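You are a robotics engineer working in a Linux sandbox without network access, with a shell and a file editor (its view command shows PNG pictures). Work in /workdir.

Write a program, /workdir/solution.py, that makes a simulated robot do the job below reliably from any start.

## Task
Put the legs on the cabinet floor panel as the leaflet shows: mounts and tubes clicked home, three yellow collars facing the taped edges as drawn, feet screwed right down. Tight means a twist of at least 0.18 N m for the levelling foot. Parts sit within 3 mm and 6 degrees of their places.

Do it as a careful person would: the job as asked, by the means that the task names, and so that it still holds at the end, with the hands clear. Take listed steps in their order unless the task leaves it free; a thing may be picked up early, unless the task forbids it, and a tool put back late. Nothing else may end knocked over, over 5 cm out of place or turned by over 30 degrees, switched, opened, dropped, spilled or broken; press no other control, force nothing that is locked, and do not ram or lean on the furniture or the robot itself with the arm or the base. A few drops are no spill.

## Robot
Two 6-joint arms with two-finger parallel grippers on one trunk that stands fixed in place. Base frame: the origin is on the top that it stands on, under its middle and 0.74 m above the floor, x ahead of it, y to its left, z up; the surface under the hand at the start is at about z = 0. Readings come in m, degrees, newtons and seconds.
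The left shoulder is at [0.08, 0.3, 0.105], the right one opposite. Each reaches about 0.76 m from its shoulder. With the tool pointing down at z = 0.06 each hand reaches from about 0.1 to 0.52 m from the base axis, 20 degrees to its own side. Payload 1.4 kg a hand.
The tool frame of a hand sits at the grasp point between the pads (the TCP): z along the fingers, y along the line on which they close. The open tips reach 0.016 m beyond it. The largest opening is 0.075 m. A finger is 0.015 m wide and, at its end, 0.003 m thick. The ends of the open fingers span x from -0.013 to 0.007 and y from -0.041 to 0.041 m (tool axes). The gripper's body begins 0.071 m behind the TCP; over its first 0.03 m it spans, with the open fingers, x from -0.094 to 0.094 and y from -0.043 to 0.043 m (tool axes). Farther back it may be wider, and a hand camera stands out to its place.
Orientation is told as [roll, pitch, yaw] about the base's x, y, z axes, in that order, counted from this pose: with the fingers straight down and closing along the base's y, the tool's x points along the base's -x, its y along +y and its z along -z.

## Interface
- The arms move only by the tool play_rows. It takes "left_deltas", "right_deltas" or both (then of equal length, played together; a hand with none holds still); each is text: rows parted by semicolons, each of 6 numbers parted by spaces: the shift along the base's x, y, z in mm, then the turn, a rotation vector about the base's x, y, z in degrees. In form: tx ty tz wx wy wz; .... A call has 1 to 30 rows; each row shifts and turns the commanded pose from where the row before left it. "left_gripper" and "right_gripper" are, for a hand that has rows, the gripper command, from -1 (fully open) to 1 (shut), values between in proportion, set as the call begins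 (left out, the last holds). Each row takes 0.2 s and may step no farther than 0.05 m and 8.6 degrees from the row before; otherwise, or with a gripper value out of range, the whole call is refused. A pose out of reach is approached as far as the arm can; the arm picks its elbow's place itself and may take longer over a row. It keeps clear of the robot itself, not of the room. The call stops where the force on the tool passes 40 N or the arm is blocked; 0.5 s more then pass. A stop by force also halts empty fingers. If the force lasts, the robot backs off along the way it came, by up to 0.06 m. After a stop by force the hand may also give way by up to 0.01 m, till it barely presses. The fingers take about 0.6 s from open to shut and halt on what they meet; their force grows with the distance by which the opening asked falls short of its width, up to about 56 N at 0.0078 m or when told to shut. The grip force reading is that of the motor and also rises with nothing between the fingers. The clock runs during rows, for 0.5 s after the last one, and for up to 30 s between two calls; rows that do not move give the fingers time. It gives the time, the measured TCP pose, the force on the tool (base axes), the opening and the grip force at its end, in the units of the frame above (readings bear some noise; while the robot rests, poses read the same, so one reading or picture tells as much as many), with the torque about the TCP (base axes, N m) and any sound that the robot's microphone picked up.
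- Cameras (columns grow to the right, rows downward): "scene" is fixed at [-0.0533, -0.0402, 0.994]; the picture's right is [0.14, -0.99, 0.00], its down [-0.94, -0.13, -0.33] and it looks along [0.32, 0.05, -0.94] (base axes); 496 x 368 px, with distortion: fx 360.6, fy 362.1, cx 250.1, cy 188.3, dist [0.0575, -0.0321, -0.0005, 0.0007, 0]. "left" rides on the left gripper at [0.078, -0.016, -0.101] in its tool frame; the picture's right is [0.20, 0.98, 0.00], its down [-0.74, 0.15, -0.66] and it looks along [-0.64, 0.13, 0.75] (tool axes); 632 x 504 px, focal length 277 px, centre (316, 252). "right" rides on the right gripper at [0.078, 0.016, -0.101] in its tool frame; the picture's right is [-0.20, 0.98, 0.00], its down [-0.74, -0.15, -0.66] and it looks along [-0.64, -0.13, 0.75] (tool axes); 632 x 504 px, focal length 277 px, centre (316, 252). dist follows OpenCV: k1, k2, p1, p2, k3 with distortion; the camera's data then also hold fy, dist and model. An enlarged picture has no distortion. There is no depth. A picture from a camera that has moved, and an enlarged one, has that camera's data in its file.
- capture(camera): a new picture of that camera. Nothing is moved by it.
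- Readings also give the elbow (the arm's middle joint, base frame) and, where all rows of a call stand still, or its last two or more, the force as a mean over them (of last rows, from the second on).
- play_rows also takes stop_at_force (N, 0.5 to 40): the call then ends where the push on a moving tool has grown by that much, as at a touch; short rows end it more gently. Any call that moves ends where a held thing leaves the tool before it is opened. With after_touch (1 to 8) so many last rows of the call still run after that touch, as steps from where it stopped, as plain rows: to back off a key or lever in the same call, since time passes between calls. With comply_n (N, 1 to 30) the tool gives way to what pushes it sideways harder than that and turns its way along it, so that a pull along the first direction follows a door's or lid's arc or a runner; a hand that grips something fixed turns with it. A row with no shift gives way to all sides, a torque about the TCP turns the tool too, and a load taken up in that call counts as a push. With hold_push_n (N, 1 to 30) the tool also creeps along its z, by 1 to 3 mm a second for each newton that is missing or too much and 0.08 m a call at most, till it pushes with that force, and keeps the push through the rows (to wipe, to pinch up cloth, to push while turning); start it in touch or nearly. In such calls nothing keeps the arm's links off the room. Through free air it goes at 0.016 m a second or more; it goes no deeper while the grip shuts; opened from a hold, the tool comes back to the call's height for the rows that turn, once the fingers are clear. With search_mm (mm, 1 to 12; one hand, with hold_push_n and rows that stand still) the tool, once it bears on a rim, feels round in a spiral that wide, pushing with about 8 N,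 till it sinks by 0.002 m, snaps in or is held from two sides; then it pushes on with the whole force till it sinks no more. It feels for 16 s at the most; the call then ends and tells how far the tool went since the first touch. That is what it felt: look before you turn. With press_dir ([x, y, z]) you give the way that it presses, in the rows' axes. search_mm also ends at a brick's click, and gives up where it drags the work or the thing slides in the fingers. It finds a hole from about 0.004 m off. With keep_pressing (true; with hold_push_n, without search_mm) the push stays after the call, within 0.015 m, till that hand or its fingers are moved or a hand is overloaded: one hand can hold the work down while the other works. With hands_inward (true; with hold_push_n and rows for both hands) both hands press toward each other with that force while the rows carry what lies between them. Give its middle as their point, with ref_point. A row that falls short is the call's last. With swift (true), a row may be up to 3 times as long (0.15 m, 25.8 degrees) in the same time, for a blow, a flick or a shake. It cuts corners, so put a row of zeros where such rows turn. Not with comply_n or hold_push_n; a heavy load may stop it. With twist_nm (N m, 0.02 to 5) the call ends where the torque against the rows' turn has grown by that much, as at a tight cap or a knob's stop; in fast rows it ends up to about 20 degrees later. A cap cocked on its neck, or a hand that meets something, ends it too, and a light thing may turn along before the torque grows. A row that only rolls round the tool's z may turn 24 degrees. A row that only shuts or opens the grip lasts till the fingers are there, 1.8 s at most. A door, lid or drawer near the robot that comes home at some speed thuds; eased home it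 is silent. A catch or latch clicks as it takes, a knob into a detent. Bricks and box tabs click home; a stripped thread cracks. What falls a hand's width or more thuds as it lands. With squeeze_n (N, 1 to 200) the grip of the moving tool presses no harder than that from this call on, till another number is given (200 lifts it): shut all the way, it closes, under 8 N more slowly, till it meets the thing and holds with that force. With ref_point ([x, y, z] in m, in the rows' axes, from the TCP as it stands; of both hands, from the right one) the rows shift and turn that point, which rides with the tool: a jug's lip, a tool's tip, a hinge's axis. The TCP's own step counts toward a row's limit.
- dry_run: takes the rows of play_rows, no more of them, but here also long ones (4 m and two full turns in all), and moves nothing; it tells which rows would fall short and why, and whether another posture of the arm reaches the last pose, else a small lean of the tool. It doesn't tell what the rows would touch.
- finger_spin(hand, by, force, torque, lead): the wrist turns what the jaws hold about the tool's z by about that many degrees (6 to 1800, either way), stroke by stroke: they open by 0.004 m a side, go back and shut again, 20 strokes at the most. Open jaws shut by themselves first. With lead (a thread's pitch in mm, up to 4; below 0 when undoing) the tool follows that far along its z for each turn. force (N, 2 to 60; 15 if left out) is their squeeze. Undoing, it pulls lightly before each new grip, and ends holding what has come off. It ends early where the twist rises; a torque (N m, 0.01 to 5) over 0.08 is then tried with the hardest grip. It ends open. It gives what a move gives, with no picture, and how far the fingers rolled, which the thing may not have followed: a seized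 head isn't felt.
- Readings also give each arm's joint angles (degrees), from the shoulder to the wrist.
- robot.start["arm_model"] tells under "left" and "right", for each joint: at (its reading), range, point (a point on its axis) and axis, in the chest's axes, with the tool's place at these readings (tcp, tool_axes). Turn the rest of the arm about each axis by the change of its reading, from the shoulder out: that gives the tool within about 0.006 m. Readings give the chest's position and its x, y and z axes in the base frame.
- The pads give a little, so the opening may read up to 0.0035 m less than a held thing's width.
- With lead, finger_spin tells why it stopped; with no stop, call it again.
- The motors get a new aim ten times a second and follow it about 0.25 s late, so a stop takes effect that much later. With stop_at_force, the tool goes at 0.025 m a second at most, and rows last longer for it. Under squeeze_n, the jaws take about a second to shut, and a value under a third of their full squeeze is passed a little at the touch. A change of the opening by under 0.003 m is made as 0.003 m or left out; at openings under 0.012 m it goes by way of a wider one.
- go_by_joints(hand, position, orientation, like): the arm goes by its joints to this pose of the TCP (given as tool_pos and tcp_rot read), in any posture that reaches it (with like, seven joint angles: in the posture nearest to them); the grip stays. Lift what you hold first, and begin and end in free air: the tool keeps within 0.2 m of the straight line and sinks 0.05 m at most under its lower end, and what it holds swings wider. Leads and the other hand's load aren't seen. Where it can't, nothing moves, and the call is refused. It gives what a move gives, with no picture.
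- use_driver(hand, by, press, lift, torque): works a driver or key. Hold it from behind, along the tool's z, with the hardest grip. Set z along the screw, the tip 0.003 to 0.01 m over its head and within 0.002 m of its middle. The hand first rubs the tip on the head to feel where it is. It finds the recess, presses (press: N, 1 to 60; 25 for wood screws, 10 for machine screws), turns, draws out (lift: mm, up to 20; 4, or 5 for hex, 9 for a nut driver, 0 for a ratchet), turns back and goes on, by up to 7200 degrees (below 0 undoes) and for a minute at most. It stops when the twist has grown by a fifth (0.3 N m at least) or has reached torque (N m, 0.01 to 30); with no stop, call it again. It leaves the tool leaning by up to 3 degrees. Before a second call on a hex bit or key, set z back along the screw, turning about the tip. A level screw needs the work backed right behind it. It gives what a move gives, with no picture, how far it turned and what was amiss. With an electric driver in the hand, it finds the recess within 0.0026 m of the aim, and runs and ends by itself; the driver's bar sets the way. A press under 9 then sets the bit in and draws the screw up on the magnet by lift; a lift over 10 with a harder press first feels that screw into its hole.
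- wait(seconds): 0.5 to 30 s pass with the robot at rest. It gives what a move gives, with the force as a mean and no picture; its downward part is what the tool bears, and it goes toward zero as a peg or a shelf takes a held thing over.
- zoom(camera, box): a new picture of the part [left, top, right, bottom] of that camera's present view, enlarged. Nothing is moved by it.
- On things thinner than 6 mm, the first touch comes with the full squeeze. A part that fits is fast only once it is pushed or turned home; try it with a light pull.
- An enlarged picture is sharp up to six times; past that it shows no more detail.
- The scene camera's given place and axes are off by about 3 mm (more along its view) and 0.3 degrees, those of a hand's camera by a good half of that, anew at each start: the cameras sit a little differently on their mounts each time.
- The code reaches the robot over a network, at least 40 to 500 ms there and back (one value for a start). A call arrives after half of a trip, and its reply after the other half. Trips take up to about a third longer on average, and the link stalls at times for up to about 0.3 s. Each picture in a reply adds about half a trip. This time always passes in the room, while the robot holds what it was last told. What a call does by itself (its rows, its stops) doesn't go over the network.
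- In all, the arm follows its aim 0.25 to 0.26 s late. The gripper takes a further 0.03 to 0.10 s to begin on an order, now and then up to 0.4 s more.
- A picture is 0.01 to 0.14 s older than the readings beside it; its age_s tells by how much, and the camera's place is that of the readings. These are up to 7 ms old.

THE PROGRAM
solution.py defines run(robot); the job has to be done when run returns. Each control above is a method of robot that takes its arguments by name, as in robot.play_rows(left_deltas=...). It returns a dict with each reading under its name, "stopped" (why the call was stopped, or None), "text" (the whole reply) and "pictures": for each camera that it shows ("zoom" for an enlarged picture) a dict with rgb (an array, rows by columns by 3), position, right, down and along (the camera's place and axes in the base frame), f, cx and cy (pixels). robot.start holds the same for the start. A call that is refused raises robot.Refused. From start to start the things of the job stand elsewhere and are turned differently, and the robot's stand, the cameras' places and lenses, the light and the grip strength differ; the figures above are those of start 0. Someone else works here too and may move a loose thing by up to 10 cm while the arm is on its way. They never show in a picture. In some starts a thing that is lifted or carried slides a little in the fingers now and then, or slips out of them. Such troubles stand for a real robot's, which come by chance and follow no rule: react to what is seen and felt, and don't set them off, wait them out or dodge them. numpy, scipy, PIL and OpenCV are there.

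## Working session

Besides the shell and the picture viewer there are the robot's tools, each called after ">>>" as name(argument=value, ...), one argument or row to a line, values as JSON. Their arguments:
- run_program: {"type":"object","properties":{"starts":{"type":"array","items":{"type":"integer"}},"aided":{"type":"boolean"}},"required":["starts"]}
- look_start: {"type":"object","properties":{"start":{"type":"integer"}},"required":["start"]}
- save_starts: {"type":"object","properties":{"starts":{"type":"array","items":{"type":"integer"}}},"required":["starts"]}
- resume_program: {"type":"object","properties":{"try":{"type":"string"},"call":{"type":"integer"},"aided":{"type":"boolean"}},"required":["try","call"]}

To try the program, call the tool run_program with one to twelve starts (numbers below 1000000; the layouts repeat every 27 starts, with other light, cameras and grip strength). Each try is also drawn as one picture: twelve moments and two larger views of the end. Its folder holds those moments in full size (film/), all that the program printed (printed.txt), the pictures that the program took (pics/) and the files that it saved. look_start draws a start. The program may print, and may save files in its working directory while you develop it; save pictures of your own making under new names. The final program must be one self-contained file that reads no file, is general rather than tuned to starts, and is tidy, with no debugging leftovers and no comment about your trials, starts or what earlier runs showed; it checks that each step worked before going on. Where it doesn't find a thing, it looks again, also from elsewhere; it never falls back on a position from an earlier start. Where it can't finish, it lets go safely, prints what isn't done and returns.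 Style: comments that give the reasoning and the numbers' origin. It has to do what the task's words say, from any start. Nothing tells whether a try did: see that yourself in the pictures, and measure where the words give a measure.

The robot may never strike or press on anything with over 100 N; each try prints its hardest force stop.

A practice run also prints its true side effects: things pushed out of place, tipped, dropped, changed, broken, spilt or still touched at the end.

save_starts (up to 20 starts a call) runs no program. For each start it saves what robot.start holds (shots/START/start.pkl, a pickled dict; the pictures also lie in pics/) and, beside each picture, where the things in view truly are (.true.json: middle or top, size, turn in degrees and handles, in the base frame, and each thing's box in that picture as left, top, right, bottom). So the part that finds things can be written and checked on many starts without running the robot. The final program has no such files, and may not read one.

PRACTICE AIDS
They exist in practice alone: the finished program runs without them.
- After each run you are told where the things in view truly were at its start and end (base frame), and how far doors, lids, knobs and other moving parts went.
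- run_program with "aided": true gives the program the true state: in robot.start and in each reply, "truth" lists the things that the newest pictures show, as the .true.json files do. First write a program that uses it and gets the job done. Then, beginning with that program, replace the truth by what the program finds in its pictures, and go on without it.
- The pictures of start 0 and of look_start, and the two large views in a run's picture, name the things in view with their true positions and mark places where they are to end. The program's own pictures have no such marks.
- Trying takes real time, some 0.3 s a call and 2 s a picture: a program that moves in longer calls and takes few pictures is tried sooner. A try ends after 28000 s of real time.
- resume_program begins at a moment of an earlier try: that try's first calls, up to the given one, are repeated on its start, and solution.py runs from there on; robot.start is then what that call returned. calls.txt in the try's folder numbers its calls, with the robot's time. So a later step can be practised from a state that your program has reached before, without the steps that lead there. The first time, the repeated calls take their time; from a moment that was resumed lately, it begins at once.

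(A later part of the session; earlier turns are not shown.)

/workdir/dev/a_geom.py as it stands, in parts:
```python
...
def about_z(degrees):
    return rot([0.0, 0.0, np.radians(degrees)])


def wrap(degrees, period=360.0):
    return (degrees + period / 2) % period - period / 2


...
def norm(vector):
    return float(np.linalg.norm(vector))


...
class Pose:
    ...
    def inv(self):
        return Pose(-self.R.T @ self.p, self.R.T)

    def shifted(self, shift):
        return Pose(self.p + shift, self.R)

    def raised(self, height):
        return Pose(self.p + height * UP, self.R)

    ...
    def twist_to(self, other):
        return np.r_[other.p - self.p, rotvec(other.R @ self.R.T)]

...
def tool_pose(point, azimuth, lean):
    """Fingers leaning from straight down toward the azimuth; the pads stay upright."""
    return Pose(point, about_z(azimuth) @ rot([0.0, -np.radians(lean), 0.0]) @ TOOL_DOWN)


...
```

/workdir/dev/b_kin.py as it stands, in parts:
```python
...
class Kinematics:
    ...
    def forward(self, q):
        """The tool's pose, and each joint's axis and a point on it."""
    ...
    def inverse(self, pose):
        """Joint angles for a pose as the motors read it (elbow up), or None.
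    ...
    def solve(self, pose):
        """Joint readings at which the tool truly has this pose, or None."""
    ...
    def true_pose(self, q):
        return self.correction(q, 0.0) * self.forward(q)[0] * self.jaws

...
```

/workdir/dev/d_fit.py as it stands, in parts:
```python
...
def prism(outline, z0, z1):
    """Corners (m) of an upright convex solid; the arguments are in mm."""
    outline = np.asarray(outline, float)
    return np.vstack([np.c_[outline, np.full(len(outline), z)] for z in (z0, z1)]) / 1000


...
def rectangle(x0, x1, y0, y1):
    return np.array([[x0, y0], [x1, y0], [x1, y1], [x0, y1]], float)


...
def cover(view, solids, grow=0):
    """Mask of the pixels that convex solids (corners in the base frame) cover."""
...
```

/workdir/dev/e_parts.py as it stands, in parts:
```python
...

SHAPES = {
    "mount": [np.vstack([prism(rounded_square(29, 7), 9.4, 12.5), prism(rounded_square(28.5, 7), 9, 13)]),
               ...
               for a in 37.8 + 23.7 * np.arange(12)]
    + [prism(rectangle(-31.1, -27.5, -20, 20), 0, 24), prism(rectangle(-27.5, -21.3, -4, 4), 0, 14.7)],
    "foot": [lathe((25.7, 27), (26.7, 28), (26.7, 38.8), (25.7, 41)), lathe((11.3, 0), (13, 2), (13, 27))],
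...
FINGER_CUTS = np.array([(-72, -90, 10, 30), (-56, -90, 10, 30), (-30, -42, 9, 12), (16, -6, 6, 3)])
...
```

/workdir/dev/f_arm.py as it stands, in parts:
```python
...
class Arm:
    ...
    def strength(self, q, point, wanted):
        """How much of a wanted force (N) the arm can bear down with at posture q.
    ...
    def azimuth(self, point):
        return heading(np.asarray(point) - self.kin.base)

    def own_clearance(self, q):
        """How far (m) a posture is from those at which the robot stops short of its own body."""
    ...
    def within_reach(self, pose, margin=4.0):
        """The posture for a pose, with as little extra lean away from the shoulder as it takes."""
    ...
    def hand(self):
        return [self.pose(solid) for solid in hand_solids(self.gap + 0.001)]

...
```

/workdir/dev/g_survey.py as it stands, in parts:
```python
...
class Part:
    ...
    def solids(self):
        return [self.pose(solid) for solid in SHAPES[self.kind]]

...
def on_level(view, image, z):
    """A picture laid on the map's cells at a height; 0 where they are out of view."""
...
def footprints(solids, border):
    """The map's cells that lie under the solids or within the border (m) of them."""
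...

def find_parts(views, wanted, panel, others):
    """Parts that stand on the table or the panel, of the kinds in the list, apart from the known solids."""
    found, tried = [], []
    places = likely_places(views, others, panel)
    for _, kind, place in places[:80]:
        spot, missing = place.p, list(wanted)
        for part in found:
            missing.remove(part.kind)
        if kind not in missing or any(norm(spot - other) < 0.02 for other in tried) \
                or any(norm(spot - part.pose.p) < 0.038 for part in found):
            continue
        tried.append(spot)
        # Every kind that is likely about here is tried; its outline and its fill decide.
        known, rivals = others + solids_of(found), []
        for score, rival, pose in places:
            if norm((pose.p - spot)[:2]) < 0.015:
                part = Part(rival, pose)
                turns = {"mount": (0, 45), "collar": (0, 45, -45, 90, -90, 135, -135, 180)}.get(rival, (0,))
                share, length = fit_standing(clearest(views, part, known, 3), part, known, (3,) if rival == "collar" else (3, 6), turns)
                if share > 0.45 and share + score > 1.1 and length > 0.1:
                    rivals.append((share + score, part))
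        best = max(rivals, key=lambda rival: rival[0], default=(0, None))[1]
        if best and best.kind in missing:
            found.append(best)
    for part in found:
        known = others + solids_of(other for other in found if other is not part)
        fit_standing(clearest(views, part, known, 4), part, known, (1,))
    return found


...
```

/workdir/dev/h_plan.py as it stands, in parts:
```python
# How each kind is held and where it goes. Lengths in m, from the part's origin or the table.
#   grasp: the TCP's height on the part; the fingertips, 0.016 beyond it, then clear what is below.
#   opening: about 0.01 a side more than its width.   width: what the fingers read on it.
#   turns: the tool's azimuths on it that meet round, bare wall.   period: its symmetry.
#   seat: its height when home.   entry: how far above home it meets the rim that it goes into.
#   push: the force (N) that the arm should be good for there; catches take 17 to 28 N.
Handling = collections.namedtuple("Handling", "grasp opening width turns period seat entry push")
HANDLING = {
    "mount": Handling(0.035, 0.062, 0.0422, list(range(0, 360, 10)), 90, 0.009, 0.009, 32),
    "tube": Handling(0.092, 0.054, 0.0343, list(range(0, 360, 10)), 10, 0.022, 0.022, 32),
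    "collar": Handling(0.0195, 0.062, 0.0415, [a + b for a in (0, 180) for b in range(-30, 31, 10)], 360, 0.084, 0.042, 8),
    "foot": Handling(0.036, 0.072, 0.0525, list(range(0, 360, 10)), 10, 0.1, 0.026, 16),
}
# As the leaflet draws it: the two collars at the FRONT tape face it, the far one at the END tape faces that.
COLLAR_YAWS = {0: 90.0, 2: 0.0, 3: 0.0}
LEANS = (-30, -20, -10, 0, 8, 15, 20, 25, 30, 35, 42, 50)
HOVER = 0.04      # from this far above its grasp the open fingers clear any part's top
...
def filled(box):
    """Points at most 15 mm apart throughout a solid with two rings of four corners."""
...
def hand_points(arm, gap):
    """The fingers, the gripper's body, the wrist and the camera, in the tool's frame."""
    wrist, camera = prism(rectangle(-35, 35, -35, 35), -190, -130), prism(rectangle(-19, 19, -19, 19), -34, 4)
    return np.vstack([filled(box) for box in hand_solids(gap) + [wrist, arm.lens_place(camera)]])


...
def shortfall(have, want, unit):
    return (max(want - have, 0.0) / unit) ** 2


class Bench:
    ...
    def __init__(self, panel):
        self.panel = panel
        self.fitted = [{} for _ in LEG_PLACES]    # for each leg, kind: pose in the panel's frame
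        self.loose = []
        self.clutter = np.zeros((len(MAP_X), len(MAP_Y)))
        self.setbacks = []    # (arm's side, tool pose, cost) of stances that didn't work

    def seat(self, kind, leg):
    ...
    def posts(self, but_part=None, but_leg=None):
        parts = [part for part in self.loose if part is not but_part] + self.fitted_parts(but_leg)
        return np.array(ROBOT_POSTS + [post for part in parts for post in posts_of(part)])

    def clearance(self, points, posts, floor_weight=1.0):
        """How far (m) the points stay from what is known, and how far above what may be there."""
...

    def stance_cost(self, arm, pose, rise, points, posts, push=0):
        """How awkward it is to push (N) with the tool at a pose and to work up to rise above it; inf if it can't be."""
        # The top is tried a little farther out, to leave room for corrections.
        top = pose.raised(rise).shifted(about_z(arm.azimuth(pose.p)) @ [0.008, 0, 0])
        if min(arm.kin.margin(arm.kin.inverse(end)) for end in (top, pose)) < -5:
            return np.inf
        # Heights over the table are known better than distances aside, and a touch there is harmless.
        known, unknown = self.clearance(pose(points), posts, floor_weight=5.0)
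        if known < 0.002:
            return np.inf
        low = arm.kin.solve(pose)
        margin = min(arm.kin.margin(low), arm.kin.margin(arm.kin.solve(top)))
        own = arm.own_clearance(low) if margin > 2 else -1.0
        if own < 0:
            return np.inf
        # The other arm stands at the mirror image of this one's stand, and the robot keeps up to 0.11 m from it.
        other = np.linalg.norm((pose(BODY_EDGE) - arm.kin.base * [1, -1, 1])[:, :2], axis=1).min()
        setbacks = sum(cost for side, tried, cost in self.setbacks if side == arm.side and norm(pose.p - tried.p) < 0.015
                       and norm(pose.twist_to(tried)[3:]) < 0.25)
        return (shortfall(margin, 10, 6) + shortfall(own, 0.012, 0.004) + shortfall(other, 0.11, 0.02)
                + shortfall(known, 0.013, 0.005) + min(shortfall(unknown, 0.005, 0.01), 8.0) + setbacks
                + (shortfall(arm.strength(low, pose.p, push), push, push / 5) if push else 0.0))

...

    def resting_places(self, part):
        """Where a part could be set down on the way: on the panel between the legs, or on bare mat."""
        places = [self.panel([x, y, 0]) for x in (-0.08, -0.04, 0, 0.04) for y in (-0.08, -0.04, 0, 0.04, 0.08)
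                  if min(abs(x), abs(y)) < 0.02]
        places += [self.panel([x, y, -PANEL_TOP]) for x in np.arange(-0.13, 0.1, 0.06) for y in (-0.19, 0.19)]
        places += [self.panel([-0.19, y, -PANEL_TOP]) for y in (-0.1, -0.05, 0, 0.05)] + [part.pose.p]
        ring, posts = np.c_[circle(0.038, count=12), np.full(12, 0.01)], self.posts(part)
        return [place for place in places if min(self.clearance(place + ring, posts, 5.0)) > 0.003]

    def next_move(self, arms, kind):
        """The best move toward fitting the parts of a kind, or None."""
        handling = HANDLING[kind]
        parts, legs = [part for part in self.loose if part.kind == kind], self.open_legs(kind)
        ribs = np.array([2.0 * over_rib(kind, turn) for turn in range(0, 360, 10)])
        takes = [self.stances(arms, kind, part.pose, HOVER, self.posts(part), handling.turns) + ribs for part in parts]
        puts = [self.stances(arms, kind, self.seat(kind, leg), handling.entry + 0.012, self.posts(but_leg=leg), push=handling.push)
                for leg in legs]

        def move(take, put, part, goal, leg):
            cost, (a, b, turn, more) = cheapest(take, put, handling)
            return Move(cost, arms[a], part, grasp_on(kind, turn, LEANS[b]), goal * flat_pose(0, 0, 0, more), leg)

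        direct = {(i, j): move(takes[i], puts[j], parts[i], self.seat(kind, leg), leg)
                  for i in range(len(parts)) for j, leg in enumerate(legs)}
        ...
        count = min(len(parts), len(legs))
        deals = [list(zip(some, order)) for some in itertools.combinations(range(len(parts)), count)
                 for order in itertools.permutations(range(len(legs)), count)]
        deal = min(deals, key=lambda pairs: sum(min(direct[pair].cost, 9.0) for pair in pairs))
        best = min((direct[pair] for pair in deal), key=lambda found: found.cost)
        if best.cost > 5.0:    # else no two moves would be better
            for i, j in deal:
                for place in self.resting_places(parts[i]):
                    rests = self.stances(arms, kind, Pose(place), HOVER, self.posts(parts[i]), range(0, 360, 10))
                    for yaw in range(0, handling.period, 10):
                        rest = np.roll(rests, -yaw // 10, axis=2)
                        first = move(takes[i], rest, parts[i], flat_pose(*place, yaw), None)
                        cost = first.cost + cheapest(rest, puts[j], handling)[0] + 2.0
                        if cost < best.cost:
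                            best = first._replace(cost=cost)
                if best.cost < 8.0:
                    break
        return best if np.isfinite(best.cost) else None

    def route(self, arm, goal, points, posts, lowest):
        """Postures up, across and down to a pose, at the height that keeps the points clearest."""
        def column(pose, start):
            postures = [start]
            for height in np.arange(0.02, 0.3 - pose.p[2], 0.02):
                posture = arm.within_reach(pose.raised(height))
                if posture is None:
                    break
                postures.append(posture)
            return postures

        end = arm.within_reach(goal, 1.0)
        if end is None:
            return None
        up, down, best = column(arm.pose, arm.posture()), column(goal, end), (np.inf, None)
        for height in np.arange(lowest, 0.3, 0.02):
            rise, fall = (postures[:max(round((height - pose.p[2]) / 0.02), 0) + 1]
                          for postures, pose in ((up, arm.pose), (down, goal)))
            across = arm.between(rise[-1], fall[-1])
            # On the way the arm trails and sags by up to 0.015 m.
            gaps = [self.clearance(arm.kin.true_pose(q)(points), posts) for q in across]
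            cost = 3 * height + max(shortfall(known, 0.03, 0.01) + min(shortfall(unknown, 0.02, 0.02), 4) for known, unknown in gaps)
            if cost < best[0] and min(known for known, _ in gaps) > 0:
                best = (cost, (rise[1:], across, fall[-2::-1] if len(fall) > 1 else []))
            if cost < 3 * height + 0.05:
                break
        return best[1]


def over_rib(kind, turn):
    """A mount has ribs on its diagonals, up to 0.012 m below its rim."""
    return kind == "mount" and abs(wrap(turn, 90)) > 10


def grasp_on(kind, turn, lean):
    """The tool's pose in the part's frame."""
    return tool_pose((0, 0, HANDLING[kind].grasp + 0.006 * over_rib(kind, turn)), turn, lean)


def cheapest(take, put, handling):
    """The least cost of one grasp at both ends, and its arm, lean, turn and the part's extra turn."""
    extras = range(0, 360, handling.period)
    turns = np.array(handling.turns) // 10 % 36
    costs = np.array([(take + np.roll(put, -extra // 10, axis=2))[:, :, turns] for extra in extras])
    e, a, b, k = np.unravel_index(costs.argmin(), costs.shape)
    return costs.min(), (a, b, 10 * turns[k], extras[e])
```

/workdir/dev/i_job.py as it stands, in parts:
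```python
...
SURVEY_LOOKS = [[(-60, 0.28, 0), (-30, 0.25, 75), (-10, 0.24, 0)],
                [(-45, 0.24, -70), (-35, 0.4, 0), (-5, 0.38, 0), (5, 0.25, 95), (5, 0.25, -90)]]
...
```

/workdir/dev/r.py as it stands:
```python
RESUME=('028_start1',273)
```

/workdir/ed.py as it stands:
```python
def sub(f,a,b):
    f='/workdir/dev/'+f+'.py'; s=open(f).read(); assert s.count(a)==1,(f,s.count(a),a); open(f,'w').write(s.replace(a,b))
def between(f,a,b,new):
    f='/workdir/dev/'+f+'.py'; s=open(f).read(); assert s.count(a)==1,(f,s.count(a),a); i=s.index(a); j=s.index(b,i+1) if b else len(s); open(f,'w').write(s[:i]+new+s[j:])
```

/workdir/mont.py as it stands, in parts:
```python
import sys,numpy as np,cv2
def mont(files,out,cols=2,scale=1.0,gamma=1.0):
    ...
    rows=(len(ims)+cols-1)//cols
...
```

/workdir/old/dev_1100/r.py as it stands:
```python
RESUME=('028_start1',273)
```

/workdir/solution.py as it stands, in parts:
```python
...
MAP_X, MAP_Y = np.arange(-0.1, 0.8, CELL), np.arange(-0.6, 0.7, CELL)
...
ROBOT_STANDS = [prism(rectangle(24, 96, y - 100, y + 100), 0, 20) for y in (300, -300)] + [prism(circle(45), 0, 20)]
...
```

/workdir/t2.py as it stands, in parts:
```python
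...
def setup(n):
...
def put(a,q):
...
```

```bash
cd /workdir; cat > /tmp/p5.py <<'E'
from ed import *
sub('g_survey','def find_parts(views, wanted, panel, others):\n    """Parts that stand on the table or the panel, of the kinds in the list, apart from the known solids."""',
 '''def find_parts(views, wanted, panel, others, least):
    """Parts that stand on the table or the panel, of the kinds in the list, apart from the known solids.

    least: the merit asked of a find. Parts have 1.25 to 1.9, less under glare; other things up to 1."""''')
sub('g_survey',"share + score > 1.1","share + score > least")
# ---- planner
between('h_plan','#   grasp: the TCP','# As the leaflet draws it','''#   grasp: the TCP's height on the part; the fingertips, 0.016 beyond it, then clear what is below.
#   opening: about 0.01 a side more than its width.   width: what the fingers read on it.
#   period: its symmetry (degrees).   seat: its height when home.
#   entry: how far above home it meets the rim that it goes into.
#   push: the force (N) that the arm should be good for there; catches take 17 to 28 N.
Handling = collections.namedtuple("Handling", "grasp opening width period seat entry push")
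HANDLING = {
    "mount": Handling(0.035, 0.062, 0.0422, 90, 0.009, 0.009, 32),
    "tube": Handling(0.092, 0.054, 0.0343, 10, 0.022, 0.022, 32),
    "collar": Handling(0.0195, 0.062, 0.0415, 360, 0.084, 0.042, 8),
    "foot": Handling(0.036, 0.072, 0.0525, 10, 0.1, 0.026, 16),
}
''')
sub('h_plan',"LEANS = (-30, -20, -10, 0, 8, 15, 20, 25, 30, 35, 42, 50)","LEANS, TURNS = (-35, -28, -21, -14, -7, 0, 8, 15, 20, 25, 30, 35, 42, 50), range(0, 360, 10)    # of a grasp, in degrees")
sub('h_plan','''        self.setbacks = []    # (arm's side, tool pose, cost) of stances that didn't work
''','''        self.edge = 0.4       # the y at which the table ends on the left; the arm's base plate reaches so far
        self.setbacks = []    # (arm's side, tool pose, cost) of stances that didn't work
        self.worked_out = {}  # the costs of stances, kept for the present step
''')
between('h_plan','    def stance_cost(','    def resting_places','''    def side_room(self, arm, q, points):
        """How far (m) an arm and its hand's points stay from what may stand 0.035 m beside the table."""
        tool, _, at = arm.kin.forward(q)
        return self.edge + 0.035 - max(at[2:5, 1].max() + 0.055, tool(points)[:, 1].max())

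    def stance_cost(self, arm, pose, rise, points, posts, push=0):
        """How awkward it is to push (N) with the tool at a pose and to work up to rise above it; inf if it can't be."""
        # The top is tried a little farther out, to leave room for corrections.
        top = pose.raised(rise).shifted(about_z(arm.azimuth(pose.p)) @ [0.008, 0, 0])
        if min(arm.kin.margin(arm.kin.inverse(end)) for end in (top, pose)) < -5:
            return np.inf
        # Heights over the table are known better than distances aside, and a touch there is harmless.
        known, unknown = self.clearance(pose(points), posts, floor_weight=5.0)
        if known < 0.002:
            return np.inf
        low = arm.kin.solve(pose)
        margin = min(arm.kin.margin(low), arm.kin.margin(arm.kin.solve(top)))
        own, room = (arm.own_clearance(low), self.side_room(arm, low, points)) if margin > 2 else (-1.0, -1.0)
        if min(own, room) < 0:
            return np.inf
        # The other arm stands at the mirror image of this one's stand, and the robot keeps the fingers' roots 0.11 m from it.
        other = np.linalg.norm((pose(HAND_BALLS[2:6, :3]) - arm.kin.base * [1, -1, 1])[:, :2], axis=1).min()
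        return (shortfall(margin, 10, 6) + shortfall(own, 0.014, 0.005) + shortfall(other, 0.125, 0.02)
                + shortfall(room, 0.03, 0.01) + shortfall(known, 0.013, 0.005) + min(shortfall(unknown, 0.005, 0.01), 8.0)
                + (shortfall(arm.strength(low, pose.p, push), push, push / 5) if push else 0.0))

    def regret(self, arm, pose):
        """What a stance costs for being like those that didn't work; from 25 on it is ruled out."""
        cost = sum(weight * np.exp(-(norm(pose.twist_to(tried)[3:]) / 0.15) ** 2)
                   for side, tried, weight in self.setbacks if side == arm.side and norm(pose.p - tried.p) < 0.015)
        return cost if cost < 25 else np.inf

    def stances(self, arms, kind, pose, rise, posts, push=0):
        """Costs of holding a part at a pose, by arm, lean and turn on the part."""
        key = (kind, pose.p.tobytes(), pose.R.tobytes(), rise, posts.tobytes(), push)
        if key not in self.worked_out:
            costs = self.worked_out[key] = np.full((len(arms), len(LEANS), len(TURNS)), np.inf)
            for a, arm in enumerate(arms):
                points = hand_points(arm, HANDLING[kind].opening)
                for k, turn in enumerate(TURNS if norm(pose.p - arm.kin.base) < 0.68 else ()):
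                    askew = abs(wrap(pose.yaw + turn - arm.azimuth(pose.p)))
                    for b, lean in enumerate(LEANS if askew < 115 else ()):
                        cost = self.stance_cost(arm, pose * grasp_on(kind, turn, lean), rise, points, posts, push)
                        costs[a, b, k] = cost + (lean / 35) ** 2 + (askew / 80) ** 2
        costs = self.worked_out[key].copy()
        if any(norm((pose.p - tried.p)[:2]) < 0.015 for _, tried, _ in self.setbacks):
            for a, b, k in np.argwhere(np.isfinite(costs)):
                costs[a, b, k] += self.regret(arms[a], pose * grasp_on(kind, TURNS[k], LEANS[b]))
        return costs

''')
between('h_plan','        ribs = np.array(','        puts = [','''        takes = [self.stances(arms, kind, part.pose, HOVER, self.posts(part)) for part in parts]
''')
sub('h_plan',"push=handling.push)","handling.push)")
sub('h_plan',"cheapest(take, put, handling)\n            return","cheapest(take, put, kind)\n            return")
sub('h_plan',"self.posts(parts[i]), range(0, 360, 10))","self.posts(parts[i]))")
sub('h_plan',"cheapest(rest, puts[j], handling)","cheapest(rest, puts[j], kind)")
between('h_plan','    def route(self','def over_rib','''    def route(self, arm, goal, points, posts, height):
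        """Postures up, across and down to a pose, as near to a height (m) as keeps the arm and the points clear."""
        def column(pose, start):
            postures = [start]
            for above in np.arange(0.02, 0.3 - pose.p[2], 0.02):
                posture = arm.within_reach(pose.raised(above))
                if posture is None:
                    break
                postures.append(posture)
            return postures

        end = arm.within_reach(goal, 1.0)
        if end is None:
            return None
        up, down, best = column(arm.pose, arm.posture()), column(goal, end), (np.inf, None)
        least_room = min(self.side_room(arm, up[0], points), 0.0) - 0.005
        for level in np.r_[height:0.3:0.02, height - 0.02:0.06:-0.02]:
            rise, fall = (postures[:max(round((level - pose.p[2]) / 0.02), 0) + 1]
                          for postures, pose in ((up, arm.pose), (down, goal)))
            across = arm.between(rise[-1], fall[-1])
            # On the way the arm trails and sags by up to 0.015 m.
            gaps = [self.clearance(arm.kin.true_pose(q)(points), posts) for q in across]
            room = min(self.side_room(arm, q, points) for q in rise + across + fall)
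            risk = shortfall(room, 0.025, 0.008) + max(shortfall(known, 0.03, 0.01) + min(shortfall(unknown, 0.02, 0.02), 4)
                                                       for known, unknown in gaps)
            cost = risk + 3 * abs(level - height) + (level < height)
            if cost < best[0] and min(known for known, _ in gaps) > 0 and room > least_room:
                best = (cost, (rise[1:], across, fall[-2::-1] if len(fall) > 1 else []))
            if risk < 0.05:
                break
        return best[1]


''')
between('h_plan','def cheapest(',None,'''@functools.lru_cache
def grasp_costs(kind):
    """Costs by lean and turn of the grasp itself: a shallow one over a rib, or fingers near a collar's plate."""
    if kind != "collar":
        return np.array([[2.0 * over_rib(kind, turn) for turn in TURNS] for _ in LEANS])
    costs = np.full((len(LEANS), len(TURNS)), np.inf)
    for (b, lean), (k, turn) in itertools.product(enumerate(LEANS), enumerate(TURNS)):
        # What of the plate stands out beyond the ring must pass before, behind or under the fingers.
        x, y, z = 1000 * grasp_on(kind, turn, lean).inv()(filled(COLLAR_PLATE)).T
        cuts, fronts, backs, _ = FINGER_CUTS.T
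        gap = np.max([np.interp(z, cuts, fronts) - x, x - np.interp(z, cuts, backs), z - cuts[-1]], axis=0)[abs(y) > 21].min(initial=20)
        if abs(wrap(turn, 180)) <= 30 and gap > 4:    # turned farther, a pad would meet the ring's gap
            costs[b, k] = shortfall(gap, 9, 3)
    return costs


def cheapest(take, put, kind):
    """The least cost of one grasp at both ends, and its arm, lean, turn and the part's extra turn."""
    extras, take = range(0, 360, HANDLING[kind].period), take + grasp_costs(kind)
    costs = np.array([take + np.roll(put, -extra // 10, axis=2) for extra in extras])
    e, a, b, k = np.unravel_index(costs.argmin(), costs.shape)
    return costs.min(), (a, b, TURNS[k], extras[e])
''')
sub('e_parts','''SHAPES = {''','''COLLAR_PLATE = prism(rectangle(-31.1, -27.5, -20, 20), 0, 24)
SHAPES = {''')
sub('e_parts',"    + [prism(rectangle(-31.1, -27.5, -20, 20), 0, 24), prism(","    + [COLLAR_PLATE, prism(")
E
python3 /tmp/p5.py; python3 - <<'E'
from lv import *
np.set_printoptions(precision=1)
c=grasp_costs('collar'); print(c[:,[33,34,35,0,1,2,3,15,16,17,18,19,20,21]])
E
cat > t24.py <<'E'
from t2 import *
def seen(arm,look,gap=.075):
    az,d,turn=look
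    point=arm.kin.base*[1,1,0]+about_z(az*arm.outward)@[d,0,.19]
    q=arm.within_reach(tool_pose(point,(az+turn)*arm.outward,0))
    if q is None: return None
    put(arm,q); arm.gap=gap; v=arm.lens; v.pose=arm.pose*arm.lens_place
    clear=cover(v,arm.hand(),3)==0; clear[:4]=clear[-4:]=0; clear[:,:4]=clear[:,-4:]=0
    g=(on_level(v,clear,0.0)>.9)&(on_level(v,clear,0.035)>.9)
    g=cv2.erode(g.astype(np.uint8),np.ones((11,11)))>0
    g&=np.hypot(MAP_X[:,None]-v.pose.p[0],MAP_Y-v.pose.p[1])<.36
    return g,q
arms,b=setup(12); L=arms[0]
zone=(MAP_X[:,None]>.09)&(MAP_X[:,None]<.54)&(MAP_Y>0)&(MAP_Y<.48)&(np.hypot(MAP_X[:,None]-.06,MAP_Y-.3)>.09)&~footprints(ROBOT_STANDS,.03)
C={}
for az in range(-75,31,15):
  for d in (.17,.21,.25,.31,.38):
    for turn in range(-90,91,30):
        r=seen(L,(az,d,turn))
        if r and b.side_room(L,r[1],hand_points(L,.075))>.02 and L.own_clearance(r[1])>.015: C[az,d,turn]=r[0]&zone
print(len(C))
def pic(n): return cv2.resize(cv2.applyColorMap((np.clip(n,0,4)*60*zone+10*zone).astype(np.uint8),cv2.COLORMAP_JET)[::-1,::-1][60:190,40:190],None,fx=3,fy=3,interpolation=cv2.INTER_NEAREST)
ims=[]; n=np.zeros(zone.shape)
for looks in SURVEY_LOOKS:
    for l in looks: n+=seen(L,l)[0]; print(l,b.side_room(L,seen(L,l)[1],hand_points(L,.075)))
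    ims.append(pic(n))
n=np.zeros(zone.shape)
for i in range(10):
    l=max(C,key=lambda l:(C[l]*.3**n).sum()); n+=C.pop(l); print(l,[(n[zone]>k).mean().round(2) for k in (0,1,2)])
    if i in(3,4,7,9): ims.append(pic(n))
mont(ims,'v/a.png',3,1)
E
python3 t24.py
```

```text
[[inf 1.6 0.  0.  0.  1.6 inf inf inf inf 0.  inf inf inf]
 [inf 0.3 0.  0.  0.  0.3 inf inf inf inf 0.  inf inf inf]
 [inf 0.  0.  0.  0.  0.  inf inf inf inf 0.  inf inf inf]
 [1.6 0.2 0.  0.  0.  0.2 1.6 inf inf inf 0.  inf inf inf]
 [1.5 0.  0.  0.  0.  0.  1.5 inf inf inf 0.  inf inf inf]
 [0.7 0.  0.  0.  0.  0.  0.7 inf inf inf 0.  inf inf inf]
 [1.3 0.  0.  0.  0.  0.  1.3 inf inf 2.2 0.  2.2 inf inf]
 [2.1 0.  0.  0.  0.  0.  2.1 inf inf 0.5 0.  0.5 inf inf]
 [inf 0.  0.  0.  0.  0.  inf inf inf 0.1 0.  0.1 inf inf]
 [inf 0.3 0.  0.  0.  0.3 inf inf inf 0.  0.  0.  inf inf]
 [inf 0.8 0.  0.  0.  0.8 inf inf 2.2 0.  0.  0.  2.2 inf]
 [inf 1.8 0.  0.  0.  1.8 inf inf 1.6 0.  0.  0.  1.6 inf]
 [inf inf 0.8 0.  0.8 inf inf inf inf 0.7 0.  0.7 inf inf]
 [inf inf inf 0.  inf inf inf inf inf 0.5 0.  0.5 inf inf]]
184
(-60, 0.28, 0) 0.11788341901126947
(-30, 0.25, 75) 0.07588649261219166
(-10, 0.24, 0) 0.0812409172810028
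(-45, 0.24, -70) 0.06328528578309728
(-35, 0.4, 0) 0.15593869736389782
(-5, 0.38, 0) 0.09103009157889669
(5, 0.25, 95) 0.006526938572944063
(5, 0.25, -90) -0.0034469828746532816
(-30, 0.25, 60) [np.float64(0.5), np.float64(0.0), np.float64(0.0)]
(0, 0.21, -60) [np.float64(0.8), np.float64(0.2), np.float64(0.0)]
(-15, 0.21, 0) [np.float64(0.9), np.float64(0.47), np.float64(0.1)]
(-15, 0.21, 60) [np.float64(0.95), np.float64(0.62), np.float64(0.29)]
(-75, 0.21, 60) [np.float64(1.0), np.float64(0.75), np.float64(0.36)]
(-15, 0.25, 30) [np.float64(1.0), np.float64(0.86), np.float64(0.51)]
(-30, 0.25, -60) [np.float64(1.0), np.float64(0.91), np.float64(0.66)]
(0, 0.25, -60) [np.float64(1.0), np.float64(0.95), np.float64(0.75)]
(0, 0.21, 60) [np.float64(1.0), np.float64(0.98), np.float64(0.81)]
(-30, 0.25, -90) [np.float64(1.0), np.float64(0.99), np.float64(0.87)]
```

View /workdir/v/a.png

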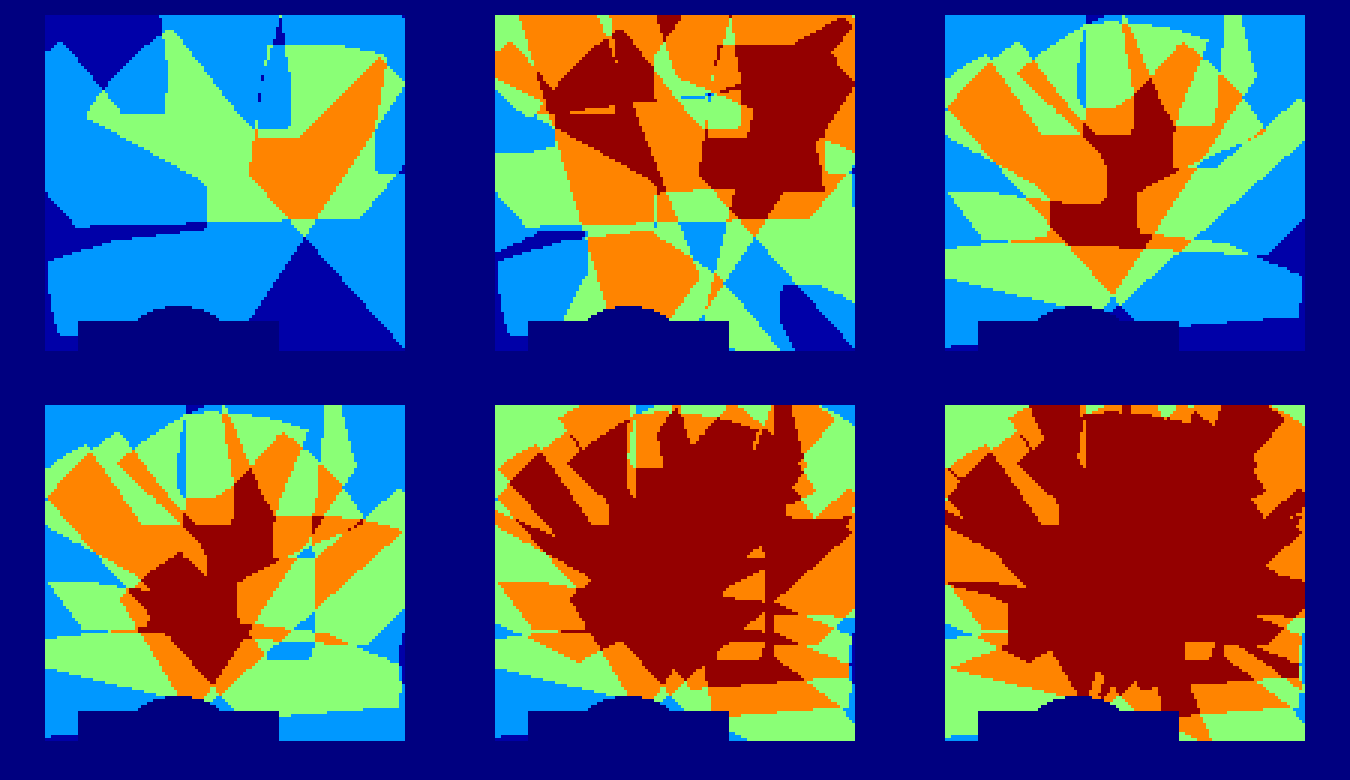

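```bash
cd /workdir && ls && wc -l dev/*.py && cat bx.sh rs.sh lg.sh ed.py
```

```text
bx.sh
dev
ed.py
lg.sh
lv.py
mont.py
old
pics
plot.py
rs.sh
runs
shots
solution.py
start0
t.py
t10.py
t11.py
t12.py
t13.py
t14.py
t15.py
t16.py
t17.py
t18.py
t19.py
t2.py
t20.py
t21.py
t22.py
t23.py
t24.py
t3.py
t4.py
t5.py
t6.py
t7.py
t8.py
t9.py
v
   132 dev/a_geom.py
   133 dev/b_kin.py
    77 dev/c_holes.py
   185 dev/d_fit.py
    42 dev/e0.py
    51 dev/e1.py
    17 dev/e10.py
    37 dev/e2.py
    50 dev/e3.py
    50 dev/e4.py
    61 dev/e5.py
    52 dev/e6.py
    34 dev/e7.py
    12 dev/e8.py
    19 dev/e9.py
    37 dev/e_parts.py
   267 dev/f_arm.py
   212 dev/g_survey.py
   268 dev/h_plan.py
   641 dev/i_job.py
     1 dev/r.py
    52 dev/x_dev.py
  2430 total
cat dev/[a-j]_*.py dev/x_dev.py "$@" > solution.py
echo "RESUME=('$1',$2)" > dev/r.py; shift; shift; sh bx.sh dev/r.py "$@"
d=$(ls -d runs/* | tail -1); [ -n "$1" ] && d=$(ls -d runs/$1* | tail -1)
grep -v settle $d/log.txt | sed 's/az.lean.roll//; s/  */ /g' | cut -c1-${2:-170}
def sub(f,a,b):
    f='/workdir/dev/'+f+'.py'; s=open(f).read(); assert s.count(a)==1,(f,s.count(a),a); open(f,'w').write(s.replace(a,b))
def between(f,a,b,new):
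    f='/workdir/dev/'+f+'.py'; s=open(f).read(); assert s.count(a)==1,(f,s.count(a),a); i=s.index(a); j=s.index(b,i+1) if b else len(s); open(f,'w').write(s[:i]+new+s[j:])
```

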